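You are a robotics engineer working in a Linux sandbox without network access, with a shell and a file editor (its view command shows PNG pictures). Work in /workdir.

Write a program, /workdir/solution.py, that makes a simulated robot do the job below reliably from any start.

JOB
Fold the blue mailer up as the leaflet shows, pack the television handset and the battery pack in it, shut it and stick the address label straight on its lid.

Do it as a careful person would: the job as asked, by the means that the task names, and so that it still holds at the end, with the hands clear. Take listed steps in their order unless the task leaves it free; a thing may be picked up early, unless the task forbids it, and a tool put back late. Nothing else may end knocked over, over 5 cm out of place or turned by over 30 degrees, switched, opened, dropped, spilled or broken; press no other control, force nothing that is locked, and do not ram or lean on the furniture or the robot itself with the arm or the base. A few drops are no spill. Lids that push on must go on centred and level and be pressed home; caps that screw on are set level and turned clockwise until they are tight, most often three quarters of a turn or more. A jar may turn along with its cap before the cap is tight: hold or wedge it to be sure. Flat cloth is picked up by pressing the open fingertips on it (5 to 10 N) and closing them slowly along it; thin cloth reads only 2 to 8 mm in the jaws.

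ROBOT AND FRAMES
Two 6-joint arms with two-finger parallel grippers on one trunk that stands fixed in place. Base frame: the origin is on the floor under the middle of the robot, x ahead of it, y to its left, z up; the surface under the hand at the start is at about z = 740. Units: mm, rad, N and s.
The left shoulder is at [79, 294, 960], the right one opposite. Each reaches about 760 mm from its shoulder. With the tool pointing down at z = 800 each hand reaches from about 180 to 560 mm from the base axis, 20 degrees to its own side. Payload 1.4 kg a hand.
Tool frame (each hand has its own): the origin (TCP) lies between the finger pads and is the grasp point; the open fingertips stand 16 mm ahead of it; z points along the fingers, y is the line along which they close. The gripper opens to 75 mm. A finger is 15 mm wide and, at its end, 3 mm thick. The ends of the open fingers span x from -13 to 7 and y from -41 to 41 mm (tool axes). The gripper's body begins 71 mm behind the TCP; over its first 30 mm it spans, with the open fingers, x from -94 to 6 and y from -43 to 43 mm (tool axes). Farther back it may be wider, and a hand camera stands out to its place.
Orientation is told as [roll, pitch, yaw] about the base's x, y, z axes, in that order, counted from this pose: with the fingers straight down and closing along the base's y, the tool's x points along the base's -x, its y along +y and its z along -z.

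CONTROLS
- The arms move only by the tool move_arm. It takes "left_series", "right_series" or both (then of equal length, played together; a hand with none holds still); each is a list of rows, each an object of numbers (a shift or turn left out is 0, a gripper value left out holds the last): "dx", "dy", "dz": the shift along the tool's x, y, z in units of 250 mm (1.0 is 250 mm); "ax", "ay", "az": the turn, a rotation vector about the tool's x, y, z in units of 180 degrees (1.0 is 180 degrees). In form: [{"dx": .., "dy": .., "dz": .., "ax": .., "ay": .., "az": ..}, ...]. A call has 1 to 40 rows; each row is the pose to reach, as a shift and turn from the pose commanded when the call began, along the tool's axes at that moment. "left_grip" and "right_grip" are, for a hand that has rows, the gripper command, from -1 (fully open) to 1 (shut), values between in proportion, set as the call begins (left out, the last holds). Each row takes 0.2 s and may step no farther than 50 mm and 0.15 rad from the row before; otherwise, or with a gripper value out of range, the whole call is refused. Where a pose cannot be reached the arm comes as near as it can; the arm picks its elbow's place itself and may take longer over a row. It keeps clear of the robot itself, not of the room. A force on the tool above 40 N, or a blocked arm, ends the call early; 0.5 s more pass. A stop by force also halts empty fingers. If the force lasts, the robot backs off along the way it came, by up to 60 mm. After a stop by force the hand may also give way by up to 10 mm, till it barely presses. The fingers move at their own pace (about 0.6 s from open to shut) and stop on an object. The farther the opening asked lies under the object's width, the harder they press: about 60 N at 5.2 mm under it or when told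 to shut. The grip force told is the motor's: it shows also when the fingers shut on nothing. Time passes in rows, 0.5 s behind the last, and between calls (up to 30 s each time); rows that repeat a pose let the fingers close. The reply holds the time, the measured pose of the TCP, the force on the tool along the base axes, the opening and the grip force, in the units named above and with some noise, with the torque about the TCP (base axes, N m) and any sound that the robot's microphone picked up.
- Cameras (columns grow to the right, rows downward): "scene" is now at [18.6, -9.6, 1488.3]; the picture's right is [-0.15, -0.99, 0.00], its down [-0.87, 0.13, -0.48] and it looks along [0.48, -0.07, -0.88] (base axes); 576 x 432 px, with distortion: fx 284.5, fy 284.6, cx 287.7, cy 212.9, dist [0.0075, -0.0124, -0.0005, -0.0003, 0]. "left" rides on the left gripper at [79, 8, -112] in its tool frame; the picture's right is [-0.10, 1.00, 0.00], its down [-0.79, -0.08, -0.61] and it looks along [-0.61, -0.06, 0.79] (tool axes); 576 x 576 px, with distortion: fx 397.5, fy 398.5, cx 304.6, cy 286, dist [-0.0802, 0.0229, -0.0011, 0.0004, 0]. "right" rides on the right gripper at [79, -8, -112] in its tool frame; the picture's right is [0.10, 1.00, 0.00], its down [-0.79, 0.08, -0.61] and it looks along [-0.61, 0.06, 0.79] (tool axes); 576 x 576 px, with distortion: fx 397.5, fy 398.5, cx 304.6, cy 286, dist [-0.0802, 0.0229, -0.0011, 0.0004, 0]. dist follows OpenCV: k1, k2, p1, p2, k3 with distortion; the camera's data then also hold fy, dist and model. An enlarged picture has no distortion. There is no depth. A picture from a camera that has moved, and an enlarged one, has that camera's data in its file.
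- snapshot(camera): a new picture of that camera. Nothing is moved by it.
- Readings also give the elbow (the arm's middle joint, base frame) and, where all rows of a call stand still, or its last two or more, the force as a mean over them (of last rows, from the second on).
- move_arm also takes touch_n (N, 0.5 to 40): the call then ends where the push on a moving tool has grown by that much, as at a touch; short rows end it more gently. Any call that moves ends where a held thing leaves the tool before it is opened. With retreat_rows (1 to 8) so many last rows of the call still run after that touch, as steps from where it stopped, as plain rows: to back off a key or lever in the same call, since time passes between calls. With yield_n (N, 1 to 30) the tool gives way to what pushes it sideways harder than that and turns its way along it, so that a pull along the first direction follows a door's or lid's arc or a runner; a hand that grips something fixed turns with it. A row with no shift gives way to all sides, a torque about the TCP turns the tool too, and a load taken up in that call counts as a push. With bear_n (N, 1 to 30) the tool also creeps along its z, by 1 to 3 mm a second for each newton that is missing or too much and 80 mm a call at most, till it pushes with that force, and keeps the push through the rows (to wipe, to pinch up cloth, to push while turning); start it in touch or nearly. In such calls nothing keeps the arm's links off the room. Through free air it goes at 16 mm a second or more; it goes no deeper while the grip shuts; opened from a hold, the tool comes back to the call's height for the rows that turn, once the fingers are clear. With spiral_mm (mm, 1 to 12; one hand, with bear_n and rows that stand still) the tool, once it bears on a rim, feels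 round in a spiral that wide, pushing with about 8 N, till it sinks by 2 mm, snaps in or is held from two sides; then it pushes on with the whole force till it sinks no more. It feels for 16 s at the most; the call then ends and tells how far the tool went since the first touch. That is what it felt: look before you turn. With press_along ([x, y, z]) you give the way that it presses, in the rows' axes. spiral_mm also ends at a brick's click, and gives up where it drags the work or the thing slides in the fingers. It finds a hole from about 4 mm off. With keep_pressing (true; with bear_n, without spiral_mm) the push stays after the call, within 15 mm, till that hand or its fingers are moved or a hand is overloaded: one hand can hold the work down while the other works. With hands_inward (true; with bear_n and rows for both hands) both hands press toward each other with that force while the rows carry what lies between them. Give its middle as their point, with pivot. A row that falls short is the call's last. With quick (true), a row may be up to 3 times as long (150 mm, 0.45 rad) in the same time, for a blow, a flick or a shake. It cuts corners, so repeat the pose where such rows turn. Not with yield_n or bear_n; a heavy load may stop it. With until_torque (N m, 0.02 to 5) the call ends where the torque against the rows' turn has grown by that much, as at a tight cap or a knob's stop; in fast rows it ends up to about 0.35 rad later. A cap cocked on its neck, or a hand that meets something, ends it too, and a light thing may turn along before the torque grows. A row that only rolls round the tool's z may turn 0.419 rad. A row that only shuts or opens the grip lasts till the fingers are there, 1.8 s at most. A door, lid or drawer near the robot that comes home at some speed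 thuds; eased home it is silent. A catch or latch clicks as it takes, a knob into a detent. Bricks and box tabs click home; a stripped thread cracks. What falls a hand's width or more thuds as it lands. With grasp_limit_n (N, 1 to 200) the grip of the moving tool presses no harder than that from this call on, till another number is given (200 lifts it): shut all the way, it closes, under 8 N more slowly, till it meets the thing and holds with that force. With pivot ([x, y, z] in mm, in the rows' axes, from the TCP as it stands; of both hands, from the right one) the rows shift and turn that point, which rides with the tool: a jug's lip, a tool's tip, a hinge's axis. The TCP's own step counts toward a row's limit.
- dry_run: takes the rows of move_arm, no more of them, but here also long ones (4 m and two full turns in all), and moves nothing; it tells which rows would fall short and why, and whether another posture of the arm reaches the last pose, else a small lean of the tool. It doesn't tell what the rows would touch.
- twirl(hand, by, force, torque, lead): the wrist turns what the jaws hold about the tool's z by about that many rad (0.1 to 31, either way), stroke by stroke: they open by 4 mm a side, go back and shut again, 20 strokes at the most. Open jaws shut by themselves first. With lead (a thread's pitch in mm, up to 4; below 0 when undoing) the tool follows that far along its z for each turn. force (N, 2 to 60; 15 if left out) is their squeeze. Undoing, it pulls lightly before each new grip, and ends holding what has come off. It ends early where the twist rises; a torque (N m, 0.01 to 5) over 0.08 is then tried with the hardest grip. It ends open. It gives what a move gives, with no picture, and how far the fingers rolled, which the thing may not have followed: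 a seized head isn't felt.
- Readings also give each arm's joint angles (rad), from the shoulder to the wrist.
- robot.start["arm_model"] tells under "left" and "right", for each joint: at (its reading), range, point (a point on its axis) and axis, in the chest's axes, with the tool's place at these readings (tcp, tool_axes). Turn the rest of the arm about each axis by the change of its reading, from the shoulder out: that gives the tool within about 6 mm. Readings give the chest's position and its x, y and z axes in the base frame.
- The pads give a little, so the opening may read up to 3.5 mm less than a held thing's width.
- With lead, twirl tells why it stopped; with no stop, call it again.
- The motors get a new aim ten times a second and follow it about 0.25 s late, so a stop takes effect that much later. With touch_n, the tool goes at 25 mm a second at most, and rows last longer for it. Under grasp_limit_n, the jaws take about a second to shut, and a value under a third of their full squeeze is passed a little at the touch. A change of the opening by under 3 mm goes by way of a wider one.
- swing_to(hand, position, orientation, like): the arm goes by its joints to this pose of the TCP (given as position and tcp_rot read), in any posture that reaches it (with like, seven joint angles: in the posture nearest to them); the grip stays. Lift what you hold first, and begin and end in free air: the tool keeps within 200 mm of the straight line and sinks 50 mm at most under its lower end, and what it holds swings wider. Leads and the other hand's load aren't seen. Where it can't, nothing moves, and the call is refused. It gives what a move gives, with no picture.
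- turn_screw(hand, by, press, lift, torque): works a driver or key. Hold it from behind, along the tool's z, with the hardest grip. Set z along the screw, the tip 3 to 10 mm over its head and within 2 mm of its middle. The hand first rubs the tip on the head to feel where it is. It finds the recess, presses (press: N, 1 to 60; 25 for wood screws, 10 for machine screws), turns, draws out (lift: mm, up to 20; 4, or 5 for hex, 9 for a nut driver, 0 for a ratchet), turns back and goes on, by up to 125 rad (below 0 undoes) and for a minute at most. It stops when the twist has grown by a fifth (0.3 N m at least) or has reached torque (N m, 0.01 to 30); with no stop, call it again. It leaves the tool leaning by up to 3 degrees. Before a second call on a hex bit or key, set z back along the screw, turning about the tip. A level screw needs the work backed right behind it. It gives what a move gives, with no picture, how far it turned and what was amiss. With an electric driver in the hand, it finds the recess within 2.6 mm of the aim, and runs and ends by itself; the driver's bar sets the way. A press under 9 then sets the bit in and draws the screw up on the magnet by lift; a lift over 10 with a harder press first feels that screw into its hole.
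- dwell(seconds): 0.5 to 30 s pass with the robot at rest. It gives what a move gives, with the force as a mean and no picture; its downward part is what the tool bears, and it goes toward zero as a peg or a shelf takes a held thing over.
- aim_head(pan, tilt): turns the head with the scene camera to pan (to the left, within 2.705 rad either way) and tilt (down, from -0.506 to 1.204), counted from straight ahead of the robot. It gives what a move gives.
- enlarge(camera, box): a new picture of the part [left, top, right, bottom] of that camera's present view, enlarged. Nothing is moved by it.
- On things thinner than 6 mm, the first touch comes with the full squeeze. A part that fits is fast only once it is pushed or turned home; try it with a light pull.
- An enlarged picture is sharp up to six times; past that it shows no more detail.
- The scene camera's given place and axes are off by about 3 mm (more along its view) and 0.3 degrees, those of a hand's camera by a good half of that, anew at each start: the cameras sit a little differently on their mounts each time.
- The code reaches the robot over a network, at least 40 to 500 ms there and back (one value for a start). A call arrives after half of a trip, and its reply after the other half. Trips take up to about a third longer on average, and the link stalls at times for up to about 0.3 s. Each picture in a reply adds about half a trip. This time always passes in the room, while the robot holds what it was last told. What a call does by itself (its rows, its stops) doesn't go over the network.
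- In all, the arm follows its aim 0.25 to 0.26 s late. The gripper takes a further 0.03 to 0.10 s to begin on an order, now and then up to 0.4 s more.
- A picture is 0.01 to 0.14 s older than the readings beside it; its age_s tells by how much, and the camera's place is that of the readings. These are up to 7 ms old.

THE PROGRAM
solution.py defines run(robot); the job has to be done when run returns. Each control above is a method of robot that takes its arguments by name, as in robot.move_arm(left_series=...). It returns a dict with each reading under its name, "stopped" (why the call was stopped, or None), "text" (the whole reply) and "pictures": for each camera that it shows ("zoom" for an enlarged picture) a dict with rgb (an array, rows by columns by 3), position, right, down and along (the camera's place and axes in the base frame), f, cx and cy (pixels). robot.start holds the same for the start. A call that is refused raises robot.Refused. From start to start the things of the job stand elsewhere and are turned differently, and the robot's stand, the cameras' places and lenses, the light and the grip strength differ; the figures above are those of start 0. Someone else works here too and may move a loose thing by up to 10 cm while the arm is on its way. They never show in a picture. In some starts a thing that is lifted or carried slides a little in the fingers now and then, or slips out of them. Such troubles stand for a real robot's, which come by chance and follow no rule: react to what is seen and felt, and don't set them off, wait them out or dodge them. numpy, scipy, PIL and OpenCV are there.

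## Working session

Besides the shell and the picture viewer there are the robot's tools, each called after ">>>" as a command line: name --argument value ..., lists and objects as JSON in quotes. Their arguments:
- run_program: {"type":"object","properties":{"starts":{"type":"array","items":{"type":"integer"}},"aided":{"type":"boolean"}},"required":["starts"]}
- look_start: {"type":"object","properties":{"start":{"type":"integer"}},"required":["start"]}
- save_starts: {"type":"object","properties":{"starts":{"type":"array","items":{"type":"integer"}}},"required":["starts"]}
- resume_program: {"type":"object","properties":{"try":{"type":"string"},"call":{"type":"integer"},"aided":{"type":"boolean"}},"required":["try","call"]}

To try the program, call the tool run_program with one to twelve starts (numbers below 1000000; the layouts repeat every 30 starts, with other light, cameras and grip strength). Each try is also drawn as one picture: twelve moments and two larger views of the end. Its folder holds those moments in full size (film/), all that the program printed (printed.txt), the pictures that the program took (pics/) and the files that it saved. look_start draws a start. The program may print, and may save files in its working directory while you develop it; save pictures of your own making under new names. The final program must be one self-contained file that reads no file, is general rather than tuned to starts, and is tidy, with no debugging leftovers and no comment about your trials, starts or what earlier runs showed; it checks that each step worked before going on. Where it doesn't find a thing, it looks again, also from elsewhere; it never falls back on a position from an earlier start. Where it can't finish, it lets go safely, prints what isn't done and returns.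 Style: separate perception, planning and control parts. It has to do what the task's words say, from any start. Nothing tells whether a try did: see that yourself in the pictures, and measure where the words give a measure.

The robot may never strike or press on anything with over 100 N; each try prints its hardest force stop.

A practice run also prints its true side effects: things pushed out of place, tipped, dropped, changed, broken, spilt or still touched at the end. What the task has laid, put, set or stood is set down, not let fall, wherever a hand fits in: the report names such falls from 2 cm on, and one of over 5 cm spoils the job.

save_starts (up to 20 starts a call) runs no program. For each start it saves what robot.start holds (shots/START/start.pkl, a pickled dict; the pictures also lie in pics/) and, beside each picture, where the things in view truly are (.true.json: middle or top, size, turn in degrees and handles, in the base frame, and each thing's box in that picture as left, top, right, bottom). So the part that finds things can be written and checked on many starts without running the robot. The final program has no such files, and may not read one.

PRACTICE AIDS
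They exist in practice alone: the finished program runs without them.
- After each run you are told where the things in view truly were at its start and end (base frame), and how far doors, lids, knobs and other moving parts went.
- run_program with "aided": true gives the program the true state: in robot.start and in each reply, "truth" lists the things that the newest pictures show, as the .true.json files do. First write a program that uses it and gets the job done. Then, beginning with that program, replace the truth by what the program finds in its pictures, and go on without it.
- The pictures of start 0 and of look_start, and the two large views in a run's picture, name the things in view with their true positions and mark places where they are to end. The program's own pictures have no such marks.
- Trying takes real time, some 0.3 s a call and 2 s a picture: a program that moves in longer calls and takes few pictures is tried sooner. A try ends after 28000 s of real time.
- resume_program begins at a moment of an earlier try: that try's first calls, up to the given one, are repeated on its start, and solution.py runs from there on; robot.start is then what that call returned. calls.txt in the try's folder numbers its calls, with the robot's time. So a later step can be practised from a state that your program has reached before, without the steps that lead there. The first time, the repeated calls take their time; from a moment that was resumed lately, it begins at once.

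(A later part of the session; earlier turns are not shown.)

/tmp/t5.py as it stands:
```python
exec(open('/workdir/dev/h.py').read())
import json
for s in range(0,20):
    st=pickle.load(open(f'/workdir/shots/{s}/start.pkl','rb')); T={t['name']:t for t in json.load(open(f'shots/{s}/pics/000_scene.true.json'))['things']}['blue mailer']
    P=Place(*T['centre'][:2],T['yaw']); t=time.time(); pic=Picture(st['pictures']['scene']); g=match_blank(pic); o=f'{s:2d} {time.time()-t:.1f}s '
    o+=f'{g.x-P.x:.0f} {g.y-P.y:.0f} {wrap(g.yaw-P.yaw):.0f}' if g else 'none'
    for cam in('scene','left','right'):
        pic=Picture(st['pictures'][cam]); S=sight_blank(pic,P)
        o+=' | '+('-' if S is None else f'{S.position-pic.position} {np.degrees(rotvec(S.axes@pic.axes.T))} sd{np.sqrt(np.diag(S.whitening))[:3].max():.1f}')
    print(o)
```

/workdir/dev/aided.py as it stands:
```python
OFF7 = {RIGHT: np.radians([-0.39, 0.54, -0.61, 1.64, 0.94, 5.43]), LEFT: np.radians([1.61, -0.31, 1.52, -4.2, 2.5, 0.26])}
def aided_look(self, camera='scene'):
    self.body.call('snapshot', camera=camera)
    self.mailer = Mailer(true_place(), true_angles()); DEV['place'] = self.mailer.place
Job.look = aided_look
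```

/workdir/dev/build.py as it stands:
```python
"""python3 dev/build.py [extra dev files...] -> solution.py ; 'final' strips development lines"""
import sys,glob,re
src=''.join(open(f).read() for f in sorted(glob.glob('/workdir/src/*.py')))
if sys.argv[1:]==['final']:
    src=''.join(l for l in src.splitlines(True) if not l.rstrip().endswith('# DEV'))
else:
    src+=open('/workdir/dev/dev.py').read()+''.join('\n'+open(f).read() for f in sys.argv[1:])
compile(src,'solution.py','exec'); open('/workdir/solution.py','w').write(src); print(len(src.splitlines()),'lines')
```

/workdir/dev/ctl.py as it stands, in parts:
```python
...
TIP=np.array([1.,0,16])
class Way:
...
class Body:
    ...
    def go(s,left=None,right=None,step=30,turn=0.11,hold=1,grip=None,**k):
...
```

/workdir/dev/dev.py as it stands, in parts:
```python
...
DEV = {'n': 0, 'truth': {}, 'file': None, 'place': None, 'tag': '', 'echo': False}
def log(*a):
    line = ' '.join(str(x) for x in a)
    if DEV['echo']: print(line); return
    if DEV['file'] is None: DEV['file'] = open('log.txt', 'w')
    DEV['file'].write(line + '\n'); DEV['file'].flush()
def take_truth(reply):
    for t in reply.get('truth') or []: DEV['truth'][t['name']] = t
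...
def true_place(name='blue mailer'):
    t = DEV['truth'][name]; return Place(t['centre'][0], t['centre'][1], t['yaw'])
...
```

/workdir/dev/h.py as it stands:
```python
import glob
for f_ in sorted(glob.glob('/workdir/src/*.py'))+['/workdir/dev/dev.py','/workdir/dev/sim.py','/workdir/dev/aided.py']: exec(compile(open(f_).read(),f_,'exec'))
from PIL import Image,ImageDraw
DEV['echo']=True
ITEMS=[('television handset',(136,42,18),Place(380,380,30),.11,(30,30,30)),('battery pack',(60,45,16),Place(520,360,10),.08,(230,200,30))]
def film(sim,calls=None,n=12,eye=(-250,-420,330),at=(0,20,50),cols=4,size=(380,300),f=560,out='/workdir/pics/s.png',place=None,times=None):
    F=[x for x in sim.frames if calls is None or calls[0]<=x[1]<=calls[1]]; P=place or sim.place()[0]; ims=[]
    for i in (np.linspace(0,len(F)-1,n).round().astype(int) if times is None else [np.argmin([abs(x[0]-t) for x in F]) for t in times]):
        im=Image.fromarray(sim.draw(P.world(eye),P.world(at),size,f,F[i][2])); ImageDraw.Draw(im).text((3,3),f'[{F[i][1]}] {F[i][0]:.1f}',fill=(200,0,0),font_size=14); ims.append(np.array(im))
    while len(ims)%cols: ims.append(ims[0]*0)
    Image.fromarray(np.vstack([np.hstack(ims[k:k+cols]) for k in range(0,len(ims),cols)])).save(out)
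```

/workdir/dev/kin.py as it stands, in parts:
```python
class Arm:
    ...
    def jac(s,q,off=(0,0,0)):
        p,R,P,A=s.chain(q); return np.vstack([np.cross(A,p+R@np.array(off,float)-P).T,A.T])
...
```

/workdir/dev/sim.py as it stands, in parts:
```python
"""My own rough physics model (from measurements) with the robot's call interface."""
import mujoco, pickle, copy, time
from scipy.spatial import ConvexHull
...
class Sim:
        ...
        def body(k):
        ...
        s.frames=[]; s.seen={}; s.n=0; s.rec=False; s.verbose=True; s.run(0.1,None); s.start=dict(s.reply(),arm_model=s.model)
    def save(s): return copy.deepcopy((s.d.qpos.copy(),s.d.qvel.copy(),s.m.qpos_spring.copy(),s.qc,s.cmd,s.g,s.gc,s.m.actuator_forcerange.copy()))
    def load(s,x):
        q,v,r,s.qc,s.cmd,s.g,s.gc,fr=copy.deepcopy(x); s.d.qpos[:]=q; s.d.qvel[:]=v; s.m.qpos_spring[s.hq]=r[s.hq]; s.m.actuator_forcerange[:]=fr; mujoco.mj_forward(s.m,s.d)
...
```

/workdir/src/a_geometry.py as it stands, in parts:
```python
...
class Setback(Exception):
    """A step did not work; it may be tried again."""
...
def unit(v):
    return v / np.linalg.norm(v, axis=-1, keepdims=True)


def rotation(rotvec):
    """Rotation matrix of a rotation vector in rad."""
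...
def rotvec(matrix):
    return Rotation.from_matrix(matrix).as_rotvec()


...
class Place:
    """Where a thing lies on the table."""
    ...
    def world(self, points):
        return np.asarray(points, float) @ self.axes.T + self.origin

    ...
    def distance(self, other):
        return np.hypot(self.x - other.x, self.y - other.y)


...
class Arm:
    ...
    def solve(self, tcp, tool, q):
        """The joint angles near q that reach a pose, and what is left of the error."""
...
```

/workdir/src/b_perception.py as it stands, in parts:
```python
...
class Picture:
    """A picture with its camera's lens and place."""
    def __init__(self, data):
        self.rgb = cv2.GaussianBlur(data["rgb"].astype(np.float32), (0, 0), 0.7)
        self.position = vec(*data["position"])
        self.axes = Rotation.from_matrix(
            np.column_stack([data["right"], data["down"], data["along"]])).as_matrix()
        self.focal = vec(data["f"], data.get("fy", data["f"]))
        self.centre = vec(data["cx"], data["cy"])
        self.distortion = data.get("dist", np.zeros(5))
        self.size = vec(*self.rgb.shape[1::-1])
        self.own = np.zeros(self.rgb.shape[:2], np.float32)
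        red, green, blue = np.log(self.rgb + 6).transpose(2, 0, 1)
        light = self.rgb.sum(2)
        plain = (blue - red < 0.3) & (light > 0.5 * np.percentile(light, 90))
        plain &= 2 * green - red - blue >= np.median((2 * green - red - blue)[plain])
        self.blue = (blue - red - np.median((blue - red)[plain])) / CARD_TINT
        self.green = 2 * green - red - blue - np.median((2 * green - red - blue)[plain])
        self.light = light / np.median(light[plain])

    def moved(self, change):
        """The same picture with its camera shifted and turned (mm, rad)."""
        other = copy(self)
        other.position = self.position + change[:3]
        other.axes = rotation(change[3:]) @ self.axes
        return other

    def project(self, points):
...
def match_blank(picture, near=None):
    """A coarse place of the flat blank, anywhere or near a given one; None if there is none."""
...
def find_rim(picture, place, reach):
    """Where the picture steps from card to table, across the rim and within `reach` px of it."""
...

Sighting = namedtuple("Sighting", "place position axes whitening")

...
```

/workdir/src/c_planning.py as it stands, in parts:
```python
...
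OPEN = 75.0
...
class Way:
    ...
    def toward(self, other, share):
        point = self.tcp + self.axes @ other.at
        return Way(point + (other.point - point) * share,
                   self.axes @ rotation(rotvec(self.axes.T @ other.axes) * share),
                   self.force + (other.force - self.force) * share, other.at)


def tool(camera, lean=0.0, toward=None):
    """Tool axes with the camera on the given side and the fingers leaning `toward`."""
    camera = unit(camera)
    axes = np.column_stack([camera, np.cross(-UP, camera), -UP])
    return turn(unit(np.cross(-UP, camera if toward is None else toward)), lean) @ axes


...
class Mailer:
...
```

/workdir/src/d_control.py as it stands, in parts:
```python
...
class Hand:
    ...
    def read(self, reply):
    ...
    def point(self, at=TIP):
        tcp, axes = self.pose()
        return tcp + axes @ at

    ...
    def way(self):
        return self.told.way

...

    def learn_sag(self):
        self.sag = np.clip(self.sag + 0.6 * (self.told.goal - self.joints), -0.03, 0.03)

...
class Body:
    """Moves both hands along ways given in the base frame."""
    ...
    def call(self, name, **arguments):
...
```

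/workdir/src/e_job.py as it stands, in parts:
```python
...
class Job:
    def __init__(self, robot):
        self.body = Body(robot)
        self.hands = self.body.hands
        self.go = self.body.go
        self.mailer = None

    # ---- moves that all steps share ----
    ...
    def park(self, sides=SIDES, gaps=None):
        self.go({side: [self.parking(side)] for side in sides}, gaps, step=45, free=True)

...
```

```bash
cd /workdir; sed -i 's/^import mujoco, pickle, copy, time/import mujoco, pickle, time\nfrom copy import deepcopy/; s/copy\.deepcopy/deepcopy/g' dev/sim.py; python3 /tmp/t5.py
```

```text
 0 0.7s 6 1 1 | [-1.9  1.2  7. ] [ 0.   0.4 -0.2] sd14.6 | [-4.6  0.3 -2.3] [-0.4 -2.6 -0.9] sd2.7 | [-4.8  3.3 -2.4] [-0.1 -1.9 -0.7] sd3.8
 1 0.5s -1 -1 1 | [ 4.2 -2.8  1.8] [ 0.1  0.5 -0. ] sd21.9 | [ 5.3  4.  -2.7] [ 2.8  0.5 -2. ] sd3.1 | [ 0.6  1.2 -0.9] [-0.2  1.  -3.2] sd2.9
 2 0.5s 5 8 0 | [-0.1 -0.7  6.1] [-0.3  0.5 -0.3] sd19.5 | [-0.3  1.3 -2.6] [-2.5 -1.2  1.3] sd2.7 | [-2.7 -0.3 -8.6] [-0.4 -3.8  4.3] sd3.4
 3 0.5s 2 3 0 | [-3.6 -0.8  2.8] [-0.3 -0.2  0.4] sd24.1 | [-1.2 -2.  -1. ] [2.3 0.  0.3] sd4.4 | [-0.  -2.8 -2.7] [-0.2 -1.   1.8] sd4.1
 4 0.5s -1 -7 1 | [-2.5  1.5  2. ] [ 0.5 -0.   0. ] sd14.6 | [ 3.1 -5.  -1.3] [1.1 0.3 2.6] sd2.7 | [ 4.1 -2.3 -0.8] [-0.6  0.7  2.6] sd2.2
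 5 0.5s 2 -5 1 | [ 0.1 -4.9 -0.3] [0.5 0.2 0.3] sd17.6 | - | [ 9.1 -5.1  0.4] [1.5 2.7 1.6] sd2.0
 6 0.5s -2 -1 1 | [7.3 1.2 2. ] [-0.   0.4 -0.4] sd21.4 | [-0.2 -1.7 -0.9] [ 1.7 -1.3 -1.8] sd4.0 | [ 3.2 -0.5 -5.1] [-2.9 -1.4  3.8] sd3.0
 7 0.5s 3 -6 1 | [-1.7  5.   0.2] [-0.1  0.3 -0.1] sd23.1 | [ -4.9  -6.7 -12.8] [-0.6 -3.9 -1.1] sd3.3 | [1.8 9.4 0.2] [-1.8  0.9 -5.9] sd2.6
 8 0.6s 0 -3 -1 | [ 2.2 -0.3  0.3] [0.3 0.2 0.1] sd17.2 | [-3.1 -3.1 -5. ] [ 0.3 -3.5 -1.3] sd7.2 | [16.8 -6.9  0.4] [-4.   3.4  0.7] sd2.0
 9 0.5s -2 -3 0 | [ 8.3 -4.2  5.5] [0.3 0.2 0.5] sd24.6 | [-6.8 -5.8 -5.5] [ 0.5 -2.5  0.4] sd7.3 | [ 3.5  3.7 -4.3] [ 0.1 -0.2 -0.1] sd4.7
10 0.5s 2 2 -1 | [ 2.  -1.2 -2.2] [-0.2  0.3  0.4] sd15.9 | [-5.7 -3.1 -6.8] [-0.3 -2.3 -0.9] sd3.7 | [ 2.  -5.1  0.4] [-0.3  0.4  2.7] sd2.2
11 0.5s 2 3 0 | [2.5 3.6 9.5] [-0.1  0.5 -0.4] sd25.9 | [ 2.8 -7.9  1.2] [-0.   1.1  6.5] sd4.4 | [5.9 0.1 3. ] [-1.9  2.3  1.5] sd4.1
12 0.5s -4 -6 0 | [ 3.1 -6.9 -1.3] [ 0.6 -0.   0.5] sd16.7 | [ 5.9 -0.9  1.7] [-0.9  2.1  3.2] sd8.0 | [-1.5  1.4 -5.9] [ 1.6 -0.6 -1.7] sd2.3
13 0.5s -5 5 -1 | [ 0. -0.  0.] [0. 0. 0.] sd25.6 | [ 0.5 -2.   4.1] [ 2.7  0.4 -1.2] sd1.7 | [ 3.3 -3.6 -5.4] [-1.  -0.   1.2] sd3.2
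14 0.5s 3 4 -1 | [ 1.8 -2.3  2.7] [ 0.   0.5 -0.2] sd15.3 | [ 9.7  1.  -0.8] [ 4.3  1.6 -0.1] sd2.7 | [ 6.3 -3.4 -0.4] [-0.4  1.7  2.1] sd3.3
15 0.5s 1 9 -1 | [3.5 3.5 3.6] [-0.3  0.5 -0.7] sd17.3 | [ 1.5 -1.9 -3.2] [-1.  -0.5  0.7] sd2.0 | [-8.2  7.7 -3. ] [ 3.1 -1.8 -2.2] sd3.9
16 0.5s 5 3 0 | [ 0.3 -0.8  0.3] [-0.1  0.3  0. ] sd16.8 | [ 1.7  1.3 -0.9] [ 1.6  0.7 -1.3] sd2.0 | [-3.8  3.  -5.5] [-0.  -2.1  1. ] sd1.7
17 0.5s 2 7 1 | [-0.  -7.6 -4.4] [0.1 0.2 0.5] sd15.1 | [-10.3  -4.8  -9. ] [-5.1 -4.3  0.6] sd3.4 | [-1.1 -0.1 -6.3] [ 0.1 -1.   1.6] sd2.2
18 0.5s 3 3 -2 | [-6.1 -3.9 -2. ] [-0.1 -0.   0.3] sd13.9 | [ 0.6  0.2 -5.8] [ 1.5 -1.  -1.9] sd2.0 | [-0.2 -5.8 -2.3] [-0.  -0.5  3.2] sd3.1
19 0.5s 1 3 1 | [2.6 3.5 3.4] [-0.3  0.2  0.2] sd20.9 | [ 4.1 -2.8 -0.4] [1.  1.  0.9] sd4.1 | [ 1.4  5.7 -3.1] [-0.3 -0.1 -1.6] sd3.3
```

```bash
cd /workdir; python3 - <<'E'
p=open('src/b_perception.py').read()
p=p[:p.index('Sighting = namedtuple')]
p+='''def fit_blank(picture, place):
    """The place of the flat blank, refined from a coarse one; None if it does not fit."""
    for reach in (14, 7, 3):
        points, targets, normals = find_rim(picture, place, reach)
        if len(points) < 60:
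            return None
        local = place.local(points)
        fit = least_squares(
            lambda p: ((picture.project(Place(*p).world(local)) - targets) * normals).sum(1),
            vec(place.x, place.y, place.yaw), loss="soft_l1", f_scale=1.0)
        place = Place(*fit.x)
    return place


Sighting = namedtuple("Sighting", "place position axes spread")


def sight_blank(picture, guess):
    """The camera's pose against the flat blank, as if that lay exactly at the guess."""
    coarse = match_blank(picture, guess)
    if coarse is None:
        return None
    twist = np.radians(guess.yaw - coarse.yaw) * UP
    change = np.r_[guess.world(coarse.local(picture.position)) - picture.position, twist]
    scale = vec(1, 1, 1, 0.004, 0.004, 0.004)

    def misfit(trial):
        off = ((picture.moved(trial).project(points) - targets) * normals).sum(1)
        return np.r_[off, trial / scale / 40]

    for reach in (30, 18, 10, 5, 3):
        points, targets, normals = find_rim(picture.moved(change), guess, reach)
        if len(points) < 30:
            return None
        fit = least_squares(misfit, change, loss="soft_l1" if reach > 10 else "cauchy",
                            f_scale=max(0.7, reach / 8), x_scale=scale)
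        change = fit.x
    if np.median(np.abs(fit.fun)) > 0.8:
        return None
    seen = picture.moved(change)
    return Sighting(guess, seen.position, seen.axes, 2 * np.linalg.inv(fit.jac.T @ fit.jac))


class Calibration:
    """How far the joints and the cameras' mounts are off, from sightings of the flat blank."""
    SCENE = 0
    MOUNT = {SCENE: slice(0, 6), RIGHT: slice(6, 12), LEFT: slice(12, 18)}
    JOINTS = {RIGHT: slice(18, 24), LEFT: slice(24, 30)}
    PRIOR = np.r_[2.5, 2.5, 4, [0.004] * 3, [1.2, 1.2, 1.8, 0.002, 0.002, 0.002] * 2,
                  [0.015, 0.015, 0.015, 0.06, 0.06, 0.06] * 2]
    NOISE = {SCENE: vec(0.3, 0.3, 0.3, 3e-4, 3e-4, 3e-4),
             RIGHT: vec(1, 1, 1, 0.005, 0.005, 0.005), LEFT: vec(1, 1, 1, 0.005, 0.005, 0.005)}

    def __init__(self, hands, pictures):
        self.hands = hands
        self.mounts = {}
        for side, hand in hands.items():
            picture = Picture(pictures[hand.name])
            self.mounts[side] = (hand.read_axes.T @ (picture.position - hand.read_tcp),
                                 hand.read_axes.T @ picture.axes)
        self.values = np.zeros(30)
        self.places = []
        self.sightings = []

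    def reading(self, camera, picture):
        """What the robot says of a camera's pose: the pose itself, or its arm's joints."""
        if camera == self.SCENE:
            return picture.position, picture.axes
        (shift, mount), hand = self.mounts[camera], self.hands[camera]
        axes = picture.axes @ mount.T
        return hand.arm.solve(picture.position - axes @ shift, axes, hand.joints)[0]

    def pose(self, camera, reading, values):
        if camera == self.SCENE:
            position, axes = reading
        else:
            tcp, tool_axes = self.hands[camera].arm.pose(reading + values[self.JOINTS[camera]])
            shift, mount = self.mounts[camera]
            position, axes = tcp + tool_axes @ shift, tool_axes @ mount
        error = values[self.MOUNT[camera]]
        return position + axes @ error[:3], axes @ rotation(error[3:])

    def picture(self, camera, data):
        """A picture with its camera's pose corrected."""
        picture = Picture(data)
        picture.reading = self.reading(camera, picture)
        picture.position, picture.axes = self.pose(camera, picture.reading, self.values)
        return picture

    def learn(self, place, pictures):
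        """Take in pictures of the blank lying near one place; tell how many each camera gave."""
        counts = dict.fromkeys(self.MOUNT, 0)
        for camera, picture in pictures:
            sighting = sight_blank(picture, place)
            if sighting:
                spread = sighting.spread + np.diag(self.NOISE[camera] ** 2)
                whiten = np.linalg.inv(np.linalg.cholesky(spread))
                self.sightings.append((len(self.places), camera, picture.reading, sighting, whiten))
                counts[camera] += 1
        self.places.append(vec(place.x, place.y, place.yaw))
        fit = least_squares(self._misfit, np.r_[self.values, np.ravel(self.places)],
                            loss="soft_l1", f_scale=2.0,
                            x_scale=np.r_[self.PRIOR, np.ones(3 * len(self.places))])
        self.values, self.places = fit.x[:30], list(fit.x[30:].reshape(-1, 3))
        for side, hand in self.hands.items():
            hand.recalibrate(self.values[self.JOINTS[side]])
        log("calibration", counts, np.degrees(self.values[18:]), self.values[:18] / self.PRIOR[:18], "rms", np.sqrt((fit.fun[:-30 - 3 * len(self.places)].reshape(-1, 6) ** 2).mean(1)), self.places)  # DEV
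        return counts

    def _misfit(self, unknowns):
        values, places, rows = unknowns[:30], unknowns[30:].reshape(-1, 3), []
        for index, camera, reading, seen, whiten in self.sightings:
            place = Place(*places[index])
            position, axes = self.pose(camera, reading, values)
            back = seen.place.axes @ place.axes.T
            rows.append(whiten @ np.r_[seen.place.world(place.local(position)) - seen.position,
                                       rotvec(back @ axes @ seen.axes.T)])
        return np.r_[np.ravel(rows), values / self.PRIOR, np.ravel(places - self.places) / 30]
'''
p=p.replace("        self.own = np.zeros(self.rgb.shape[:2], np.float32)\n","        self.reading = None\n")
open('src/b_perception.py','w').write(p)
c=open('src/d_control.py').read()
c=c.replace('''    def learn_sag(self):''','''    def recalibrate(self, offset):
        self.offset = offset
        tcp, axes = self.arm.pose(self.told.goal + offset)
        self.told = self.told._replace(way=Way(tcp + axes @ TIP, axes))

    def learn_sag(self):''')
c+='''

class Eyes:
    """Takes pictures, with the cameras' poses corrected."""

    def __init__(self, body):
        self.body = body
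        pictures = body.robot.start["pictures"]
        self.calibration = Calibration(body.hands, pictures)
        self.overview = Picture(pictures["scene"])

    def scene(self, points=None):
        """The head's view, enlarged to the given points."""
        if points is None:
            data = self.body.call("snapshot", camera="scene")["pictures"]["scene"]
            self.overview = Picture(data)
        else:
            pixels, size = self.overview.project(points), self.overview.size
            low = np.clip(pixels.min(0) - 10, 0, size - 40)
            high = np.clip(pixels.max(0) + 10, low + 40, size)
            box = np.r_[low, high].round().astype(int).tolist()
            data = self.body.call("enlarge", camera="scene", box=box)["pictures"]["zoom"]
        return self.calibration.picture(Calibration.SCENE, data)

    def hand(self, side):
        name = HAND_NAME[side]
        return self.calibration.picture(side, self.body.call("snapshot", camera=name)["pictures"][name])
'''
open('src/d_control.py','w').write(c)
E
cat > /tmp/t6.py <<'E'
exec(open('/workdir/dev/h.py').read())
st=pickle.load(open('shots/7/start.pkl','rb'))
class R: start=st
b=Body(R)
def ok(side,way):
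    h=b.hands[side]; q=h.joints; w0=h.way
    for t in(.33,.66,1): w=w0.toward(way,t); q,e=h.arm.solve(w.tcp,w.axes,q)
    return (e<1 and (q>h.arm.low+.1).all() and (q<h.arm.high-.1).all()),np.degrees(q).round()
for xc,yc in((310,0),(310,100),(392,0),(392,100)):
  m=Mailer(Place(xc,yc,-90),{}); print(xc,yc)
  for side in SIDES:
    s=side*U
    for p,A in(((130*side,-60,110),tool(-V)),((150*side,0,110),tool(s-.2*V,10,-s)),((130*side,-20,130),tool(-s*.8-.6*V,35)),((100*side,-60,120),tool(-V,40,-s)),((120*side,-110,130),tool(-V+s*.5,25,V-s*.5))):
        print('  ',side,p,*ok(side,m.way(p,A)))
E
python3 /tmp/t6.py
```

```text
310 0
   1 (130, -60, 110) True [ 36.  10. 121.  49.  90.  36.]
   1 (150, 0, 110) True [ 32.  11. 118.  45.  82. -46.]
   1 (130, -20, 130) True [ 10.  25. 112.  61.  59.  59.]
   1 (100, -60, 120) True [ 19.   2. 139.  23.  53.  25.]
   1 (120, -110, 130) True [ 57. -20. 143.  34. 102.  28.]
   -1 (-130, -60, 110) True [ 36.  10. 121.  49.  90.  36.]
   -1 (-150, 0, 110) True [ 32.  11. 118.  45.  82. -46.]
   -1 (-130, -20, 130) True [ 10.  25. 112.  61.  59.  59.]
   -1 (-100, -60, 120) True [ 19.   2. 139.  23.  53.  25.]
   -1 (-120, -110, 130) True [ 57. -20. 143.  34. 102.  28.]
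310 100
   1 (130, -60, 110) True [ 49.  23. 103.  54.  90.  49.]
   1 (150, 0, 110) True [ 45.  23. 102.  48.  83. -33.]
   1 (130, -20, 130) True [ 27.  28. 106.  53.  56.  77.]
   1 (100, -60, 120) True [ 38.  10. 132.  11.  60.  45.]
   1 (120, -110, 130) True [ 68.   2. 125.  34. 106.  39.]
   -1 (-130, -60, 110) True [ 17.   0. 131.  48.  90.  17.]
   -1 (-150, 0, 110) True [ 13.   4. 127.  47.  80. -65.]
   -1 (-130, -20, 130) True [ -8.  27. 110.  70.  66.  40.]
   -1 (-100, -60, 120) True [ -4.   4. 137.  43.  50.  -5.]
   -1 (-120, -110, 130) True [ 31. -42. 154.  43.  92.   4.]
392 0
   1 (130, -60, 110) True [ 28.  24. 102.  54.  90.  28.]
   1 (150, 0, 110) True [ 25.  26.  98.  52.  81. -53.]
   1 (130, -20, 130) True [ 8. 41. 86. 72. 60. 56.]
   1 (100, -60, 120) True [ 15.  18. 119.  31.  52.  19.]
   1 (120, -110, 130) True [ 41.  -7. 134.  28.  96.  13.]
   -1 (-130, -60, 110) True [ 28.  24. 102.  54.  90.  28.]
   -1 (-150, 0, 110) True [ 25.  26.  98.  52.  81. -53.]
   -1 (-130, -20, 130) True [ 8. 41. 86. 72. 60. 56.]
   -1 (-100, -60, 120) True [ 15.  18. 119.  31.  52.  19.]
   -1 (-120, -110, 130) True [ 41.  -7. 134.  28.  96.  13.]
392 100
   1 (130, -60, 110) True [40. 36. 84. 60. 90. 40.]
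   1 (150, 0, 110) True [ 38.  37.  81.  56.  82. -41.]
   1 (130, -20, 130) True [22. 44. 80. 67. 56. 72.]
   1 (100, -60, 120) True [ 30.  23. 113.  21.  56.  37.]
   1 (120, -110, 130) True [ 54.  10. 117.  31. 101.  26.]
   -1 (-130, -60, 110) True [ 12.  17. 112.  51.  90.  12.]
   -1 (-150, 0, 110) True [ 10.  20. 106.  52.  80. -68.]
   -1 (-130, -20, 130) True [-6. 42. 84. 80. 65. 41.]
   -1 (-100, -60, 120) True [ -3.  19. 117.  46.  50.  -4.]
   -1 (-120, -110, 130) True [ 19. -19. 144.  31.  87.  -7.]
```

```bash
cd /workdir; cat >> src/c_planning.py <<'E'


def viewing(point, target):
    """A way at a point from which the hand's camera has the target in view."""
    away = (point - target) * (1, 1, 0) - vec(90, 0, 0)
    pitch = np.degrees(np.arctan2(np.linalg.norm(away), point[2] - target[2] + 128))
    return Way(point, tool(away, np.clip(pitch - 38, 0, 25), -unit(away)))


def first_stations(place):
    """Pairs of poses from which both hands see the blank, wherever it lies."""
    return [{side: viewing(vec(x, -y * side, TABLE + height), place.world(V * 60))
             for side in SIDES} for x, y, height in ((390, 230, 130), (300, 130, 120), (220, 220, 170))]


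def working_stations(mailer):
    """Pairs of poses like those of the folding, from which the hands see the blank."""
    def poses(side):
        out = side * U
        return [mailer.way((150 * side, 0, 110), tool(out - 0.2 * V, 10, -out)),
                mailer.way((130 * side, -20, 120), tool(-0.8 * out - 0.6 * V, 35)),
                mailer.way((100 * side, -60, 110), tool(-V, 40, -out)),
                mailer.way((110 * side, -90, 120), tool(0.5 * out - V, 20, V - 0.5 * out))]
    return [dict(zip(SIDES, pair)) for pair in zip(*map(poses, SIDES))]
E
python3 - <<'E'
p=open('/workdir/src/e_job.py').read()
p=p.replace("        self.go = self.body.go\n","        self.go = self.body.go\n        self.eyes = Eyes(self.body)\n")
p+='''
    # ---- finding the blank and calibrating the hands ----

    def find_blank(self):
        """The flat blank's place and the picture that shows it."""
        coarse = match_blank(self.eyes.scene())
        if coarse is None:
            raise Setback("the flat blank is not in view")
        picture = self.eyes.scene(coarse.world(RIM_POINTS))
        place = fit_blank(picture, coarse)
        if place is None:
            raise Setback("the blank's outline does not fit")
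        self.mailer = Mailer(place, dict.fromkeys(PANELS, 0.0))
        DEV["place"] = place  # DEV
        return picture

    def calibrate(self, stations):
        pictures, place = [], self.mailer.place
        for ways in stations:
            self.go({side: [way] for side, way in ways.items()}, step=45, free=True)
            pictures += [(side, self.eyes.hand(side)) for side in ways]
        self.park()
        pictures.append((Calibration.SCENE, self.eyes.scene(place.world(RIM_POINTS))))
        after = fit_blank(pictures[-1][1], place)
        if after is None or after.distance(place) > 3 or abs(after.yaw - place.yaw) > 1:
            raise Setback("the blank was moved during the calibration")
        calibration = self.eyes.calibration
        counts = calibration.learn(after, pictures)
        self.mailer.place = Place(*calibration.places[-1])
        if min(counts[side] for side in SIDES) < 2:
            raise Setback("a hand's camera did not see enough of the blank")
'''
open('/workdir/src/e_job.py','w').write(p)
E
cat > dev/r1.py <<'E'
def run(robot):
    take_truth(robot.start); j=Job(robot)
    j.park(gaps={1:OPEN,-1:OPEN}); j.find_blank(); log('found',j.mailer.place,true_place())
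    j.eyes.scene(np.array([(x,y,740.) for x in(190,720) for y in(-600,600)]))
    j.eyes.hand(LEFT); j.eyes.hand(RIGHT)
    j.calibrate(first_stations(j.mailer.place)); log('placed',j.mailer.place,true_place())
    p=j.mailer.place; m=Mailer(Place(max(p.x,330),max(p.y,-40),-90),{})
    j.calibrate(working_stations(m)); log('placed',j.mailer.place,true_place())
    j.go({s:[Way(vec(200,-420*s,985),TOOL_DOWN)] for s in SIDES},{1:0,-1:0},step=45); j.eyes.scene(); j.eyes.hand(LEFT); j.eyes.hand(RIGHT)
    c=j.eyes.calibration; pickle.dump((c.values,c.places,[(i,k,r,tuple(s)[1:],vars(s.place),w) for i,k,r,s,w in c.sightings],DEV['truth']),open('cal.pkl','wb'))
E
python3 dev/build.py dev/r1.py
```

```text
880 lines
```

>>> run_program --starts '[0,1,4,5,8,9,11,16,17,18]' --aided true

```text
start 0: the program crashed; ended at 2 s after 2 calls; force stops 0; side effects: none; picture: runs/021_start0/film.png
truly, at the start (base frame, mm): blue mailer middle [384.0, -11.0, 741.0], turned -67.0 degrees; television handset middle [396.0, 305.0, 749.0], turned 27.0 degrees; blue mailer inside top [388.0, -10.0, 743.0], turned -67.0 degrees; battery pack middle [649.0, 237.0, 748.0], turned 107.0 degrees; address label middle [371.0, -361.0, 815.0], turned -59.0 degrees; blue mailer left inner wall middle [307.0, 169.0, 741.0], turned to 0.0 degrees (shut 90.0, open 0.0); blue mailer right front ear middle [354.0, -153.0, 741.0], turned to -0.0 degrees (shut 90.0, open 0.0); blue mailer left wall top middle [320.0, 139.0, 741.0], turned to 0.0 degrees (shut 90.0, open 0.0); blue mailer front wall middle [307.0, -44.0, 741.0], turned to 0.0 degrees (shut 90.0, open 0.0); blue mailer left outer wall middle [334.0, 107.0, 741.0], turned to -0.0 degrees (shut 90.0, open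 0.0); blue mailer left back ear middle [414.0, 131.0, 741.0], turned to 0.0 degrees (shut 90.0, open 0.0); blue mailer right outer wall middle [435.0, -130.0, 741.0], turned to -0.0 degrees (shut 90.0, open 0.0); blue mailer right wall top middle [448.0, -161.0, 741.0], turned to 0.0 degrees (shut 90.0, open 0.0); blue mailer left front ear middle [261.0, 65.0, 741.0], turned to -0.0 degrees (shut 90.0, open 0.0); blue mailer left lid wing middle [496.0, 155.0, 741.0], turned to 0.0 degrees (shut 90.0, open 0.0); blue mailer right inner wall middle [461.0, -192.0, 741.0], turned to 0.0 degrees (shut 90.0, open 0.0)
truly, at the end (base frame, mm): blue mailer middle [384.0, -11.0, 741.0], turned -67.0 degrees; television handset middle [396.0, 305.0, 749.0], turned 27.0 degrees; blue mailer inside top [388.0, -10.0, 743.0], turned -67.0 degrees; battery pack middle [649.0, 237.0, 748.0], turned 107.0 degrees; address label middle [371.0, -361.0, 815.0], turned -59.0 degrees; label feeder middle [406.0, -340.0, 777.0], turned -59.0 degrees; blue mailer left inner wall middle [307.0, 169.0, 741.0], turned to 0.0 degrees (shut 90.0, open 0.0); blue mailer right front ear middle [354.0, -153.0, 741.0], turned to -0.0 degrees (shut 90.0, open 0.0); blue mailer left wall top middle [320.0, 139.0, 741.0], turned to 0.0 degrees (shut 90.0, open 0.0); blue mailer left outer wall middle [334.0, 107.0, 741.0], turned to -0.0 degrees (shut 90.0, open 0.0); blue mailer right inner wall middle [461.0, -192.0, 741.0], turned to 0.0 degrees (shut 90.0, open 0.0); blue mailer left back ear middle [414.0, 131.0, 741.0], turned to 0.0 degrees (shut 90.0, open 0.0); blue mailer right wall top middle [448.0, -161.0, 741.0], turned to 0.0 degrees (shut 90.0, open 0.0); blue mailer left front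 ear middle [261.0, 65.0, 741.0], turned to -0.0 degrees (shut 90.0, open 0.0); blue mailer right outer wall middle [435.0, -130.0, 741.0], turned to -0.0 degrees (shut 90.0, open 0.0); blue mailer front wall middle [307.0, -44.0, 741.0], turned to 0.0 degrees (shut 90.0, open 0.0)
truly, parts that move: blue mailer left inner wall turns from 90 (shut) to 0 (open) degrees: 0 at the start, 0 to 0 on the way, 0 at the end; blue mailer right front ear turns from 90 (shut) to 0 (open) degrees: -0 at the start, -0 to -0 on the way, -0 at the end; blue mailer left wall top turns from 90 (shut) to 0 (open) degrees: 0 at the start, 0 to 0 on the way, 0 at the end; blue mailer front wall turns from 90 (shut) to 0 (open) degrees: 0 at the start, 0 to 0 on the way, 0 at the end; blue mailer left outer wall turns from 90 (shut) to 0 (open) degrees: -0 at the start, -0 to -0 on the way, -0 at the end; blue mailer left back ear turns from 90 (shut) to 0 (open) degrees: 0 at the start, 0 to 0 on the way, 0 at the end; blue mailer right outer wall turns from 90 (shut) to 0 (open) degrees: -0 at the start, -0 to -0 on the way, -0 at the end; blue mailer right wall top turns from 90 (shut) to 0 (open) degrees: 0 at the start, 0 to 0 on the way, 0 at the end
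Traceback (most recent call last):
  File "solution.py", line 873, in run
    j.park(gaps={1:OPEN,-1:OPEN}); j.find_blank(); log('found',j.mailer.place,true_place())
    ~~~~~~^^^^^^^^^^^^^^^^^^^^^^^
  File "solution.py", line 763, in park
    self.go({side: [self.parking(side)] for side in sides}, gaps, step=45, free=True)
    ~~~~~~~^^^^^^^^^^^^^^^^^^^^^^^^^^^^^^^^^^^^^^^^^^^^^^^^^^^^^^^^^^^^^^^^^^^^^^^^^^
  File "solution.py", line 674, in go
    reply = self.call("move_arm", **series, **grips, **options)
  File "solution.py", line 659, in call
    trace(self, name, reply)  # DEV
    ~~~~~^^^^^^^^^^^^^^^^^^^
  File "solution.py", line 867, in trace
    if hasattr(body.robot, 'contacts'): o += ' ' + truth_text() + '\n         ' + body.robot.contacts()
                                                                                  ~~~~~~~~~~~~~~~~~~~^^
Refused: no such method

start 1: the program crashed; ended at 3 s after 2 calls; force stops 0; side effects: none; picture: runs/021_start1/film.png
truly, at the start (base frame, mm): blue mailer middle [341.0, -84.0, 741.0], turned -100.0 degrees; television handset middle [296.0, 227.0, 749.0], turned 150.0 degrees; blue mailer inside top [345.0, -85.0, 743.0], turned -100.0 degrees; battery pack middle [430.0, 250.0, 748.0], turned -5.0 degrees; address label middle [335.0, -378.0, 815.0], turned -108.0 degrees; blue mailer left front ear middle [279.0, 47.0, 741.0], turned to -0.0 degrees (shut 90.0, open 0.0); blue mailer right outer wall middle [319.0, -211.0, 741.0], turned to -0.0 degrees (shut 90.0, open 0.0); blue mailer right front ear middle [239.0, -187.0, 741.0], turned to -0.0 degrees (shut 90.0, open 0.0); blue mailer front wall middle [258.0, -70.0, 741.0], turned to 0.0 degrees (shut 90.0, open 0.0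); blue mailer right wall top middle [314.0, -245.0, 741.0], turned to 0.0 degrees (shut 90.0, open 0.0); blue mailer left outer wall middle [362.0, 43.0, 741.0], turned to -0.0 degrees (shut 90.0, open 0.0); blue mailer left wall top middle [368.0, 76.0, 741.0], turned to 0.0 degrees (shut 90.0, open 0.0); blue mailer left inner wall middle [373.0, 109.0, 741.0], turned to 0.0 degrees (shut 90.0, open 0.0); blue mailer right back ear middle [403.0, -215.0, 741.0], turned to 0.0 degrees (shut 90.0, open 0.0); blue mailer back wall middle [424.0, -98.0, 741.0], turned to -0.0 degrees (shut 90.0, open 0.0); blue mailer right inner wall middle [308.0, -278.0, 741.0], turned to 0.0 degrees (shut 90.0, open 0.0)
truly, at the end (base frame, mm): blue mailer middle [341.0, -84.0, 741.0], turned -100.0 degrees; television handset middle [296.0, 227.0, 749.0], turned 150.0 degrees; blue mailer inside top [345.0, -85.0, 743.0], turned -100.0 degrees; battery pack middle [430.0, 250.0, 748.0], turned -5.0 degrees; address label middle [335.0, -378.0, 815.0], turned -108.0 degrees; label feeder middle [374.0, -391.0, 777.0], turned -108.0 degrees; blue mailer right inner wall middle [308.0, -278.0, 741.0], turned to 0.0 degrees (shut 90.0, open 0.0); blue mailer right wall top middle [314.0, -245.0, 741.0], turned to 0.0 degrees (shut 90.0, open 0.0); blue mailer right outer wall middle [319.0, -211.0, 741.0], turned to -0.0 degrees (shut 90.0, open 0.0); blue mailer right front ear middle [239.0, -187.0, 741.0], turned to -0.0 degrees (shut 90.0, open 0.0); blue mailer right back ear middle [403.0, -215.0, 741.0], turned to 0.0 degrees (shut 90.0, open 0.0); blue mailer left inner wall middle [373.0, 109.0, 741.0], turned to 0.0 degrees (shut 90.0, open 0.0); blue mailer front wall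 middle [258.0, -70.0, 741.0], turned to 0.0 degrees (shut 90.0, open 0.0); blue mailer right lid wing middle [488.0, -220.0, 741.0], turned to 0.0 degrees (shut 90.0, open 0.0); blue mailer left wall top middle [368.0, 76.0, 741.0], turned to 0.0 degrees (shut 90.0, open 0.0); blue mailer left front ear middle [279.0, 47.0, 741.0], turned to -0.0 degrees (shut 90.0, open 0.0)
truly, parts that move: blue mailer left front ear turns from 90 (shut) to 0 (open) degrees: -0 at the start, -0 to -0 on the way, -0 at the end; blue mailer right outer wall turns from 90 (shut) to 0 (open) degrees: -0 at the start, -0 to -0 on the way, -0 at the end; blue mailer right front ear turns from 90 (shut) to 0 (open) degrees: -0 at the start, -0 to -0 on the way, -0 at the end; blue mailer front wall turns from 90 (shut) to 0 (open) degrees: 0 at the start, 0 to 0 on the way, 0 at the end; blue mailer right wall top turns from 90 (shut) to 0 (open) degrees: 0 at the start, 0 to 0 on the way, 0 at the end; blue mailer left outer wall turns from 90 (shut) to 0 (open) degrees: -0 at the start, -0 to -0 on the way, -0 at the end; blue mailer left wall top turns from 90 (shut) to 0 (open) degrees: 0 at the start, 0 to 0 on the way, 0 at the end; blue mailer left inner wall turns from 90 (shut) to 0 (open) degrees: 0 at the start, 0 to 0 on the way, 0 at the end
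Traceback (most recent call last):
  File "solution.py", line 873, in run
    j.park(gaps={1:OPEN,-1:OPEN}); j.find_blank(); log('found',j.mailer.place,true_place())
    ~~~~~~^^^^^^^^^^^^^^^^^^^^^^^
  File "solution.py", line 763, in park
    self.go({side: [self.parking(side)] for side in sides}, gaps, step=45, free=True)
    ~~~~~~~^^^^^^^^^^^^^^^^^^^^^^^^^^^^^^^^^^^^^^^^^^^^^^^^^^^^^^^^^^^^^^^^^^^^^^^^^^
  File "solution.py", line 674, in go
    reply = self.call("move_arm", **series, **grips, **options)
  File "solution.py", line 659, in call
    trace(self, name, reply)  # DEV
    ~~~~~^^^^^^^^^^^^^^^^^^^
  File "solution.py", line 867, in trace
    if hasattr(body.robot, 'contacts'): o += ' ' + truth_text() + '\n         ' + body.robot.contacts()
                                                                                  ~~~~~~~~~~~~~~~~~~~^^
Refused: no such method

start 4: the program crashed; ended at 3 s after 2 calls; force stops 0; side effects: none; picture: runs/021_start4/film.png
truly, at the start (base frame, mm): blue mailer middle [416.0, -128.0, 742.0], turned 134.0 degrees; television handset middle [252.0, 123.0, 749.0], turned -55.0 degrees; blue mailer inside top [413.0, -131.0, 743.0], turned 134.0 degrees; battery pack middle [431.0, 110.0, 748.0], turned 4.0 degrees; address label middle [372.0, -452.0, 815.0], turned -86.0 degrees; blue mailer right inner wall middle [279.0, 13.0, 742.0], turned to 0.0 degrees (shut 90.0, open 0.0); blue mailer right wall top middle [302.0, -11.0, 742.0], turned to 0.0 degrees (shut 90.0, open 0.0); blue mailer lid middle [295.0, -245.0, 742.0], turned to 0.0 degrees (shut 90.0, open 0.0); blue mailer left lid wing middle [371.0, -324.0, 742.0], turned to -0.0 degrees (shut 90.0, open 0.0); blue mailer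 right outer wall middle [326.0, -36.0, 742.0], turned to -0.0 degrees (shut 90.0, open 0.0); blue mailer tuck flap middle [238.0, -300.0, 742.0], turned to 0.0 degrees (shut 90.0, open 0.0); blue mailer back wall middle [355.0, -187.0, 742.0], turned to -0.0 degrees (shut 90.0, open 0.0); blue mailer right front ear middle [393.0, 15.0, 742.0], turned to -0.0 degrees (shut 90.0, open 0.0); blue mailer right back ear middle [273.0, -101.0, 742.0], turned to -0.0 degrees (shut 90.0, open 0.0); blue mailer left back ear middle [439.0, -272.0, 742.0], turned to -0.0 degrees (shut 90.0, open 0.0); blue mailer right lid wing middle [219.0, -167.0, 742.0], turned to -0.0 degrees (shut 90.0, open 0.0)
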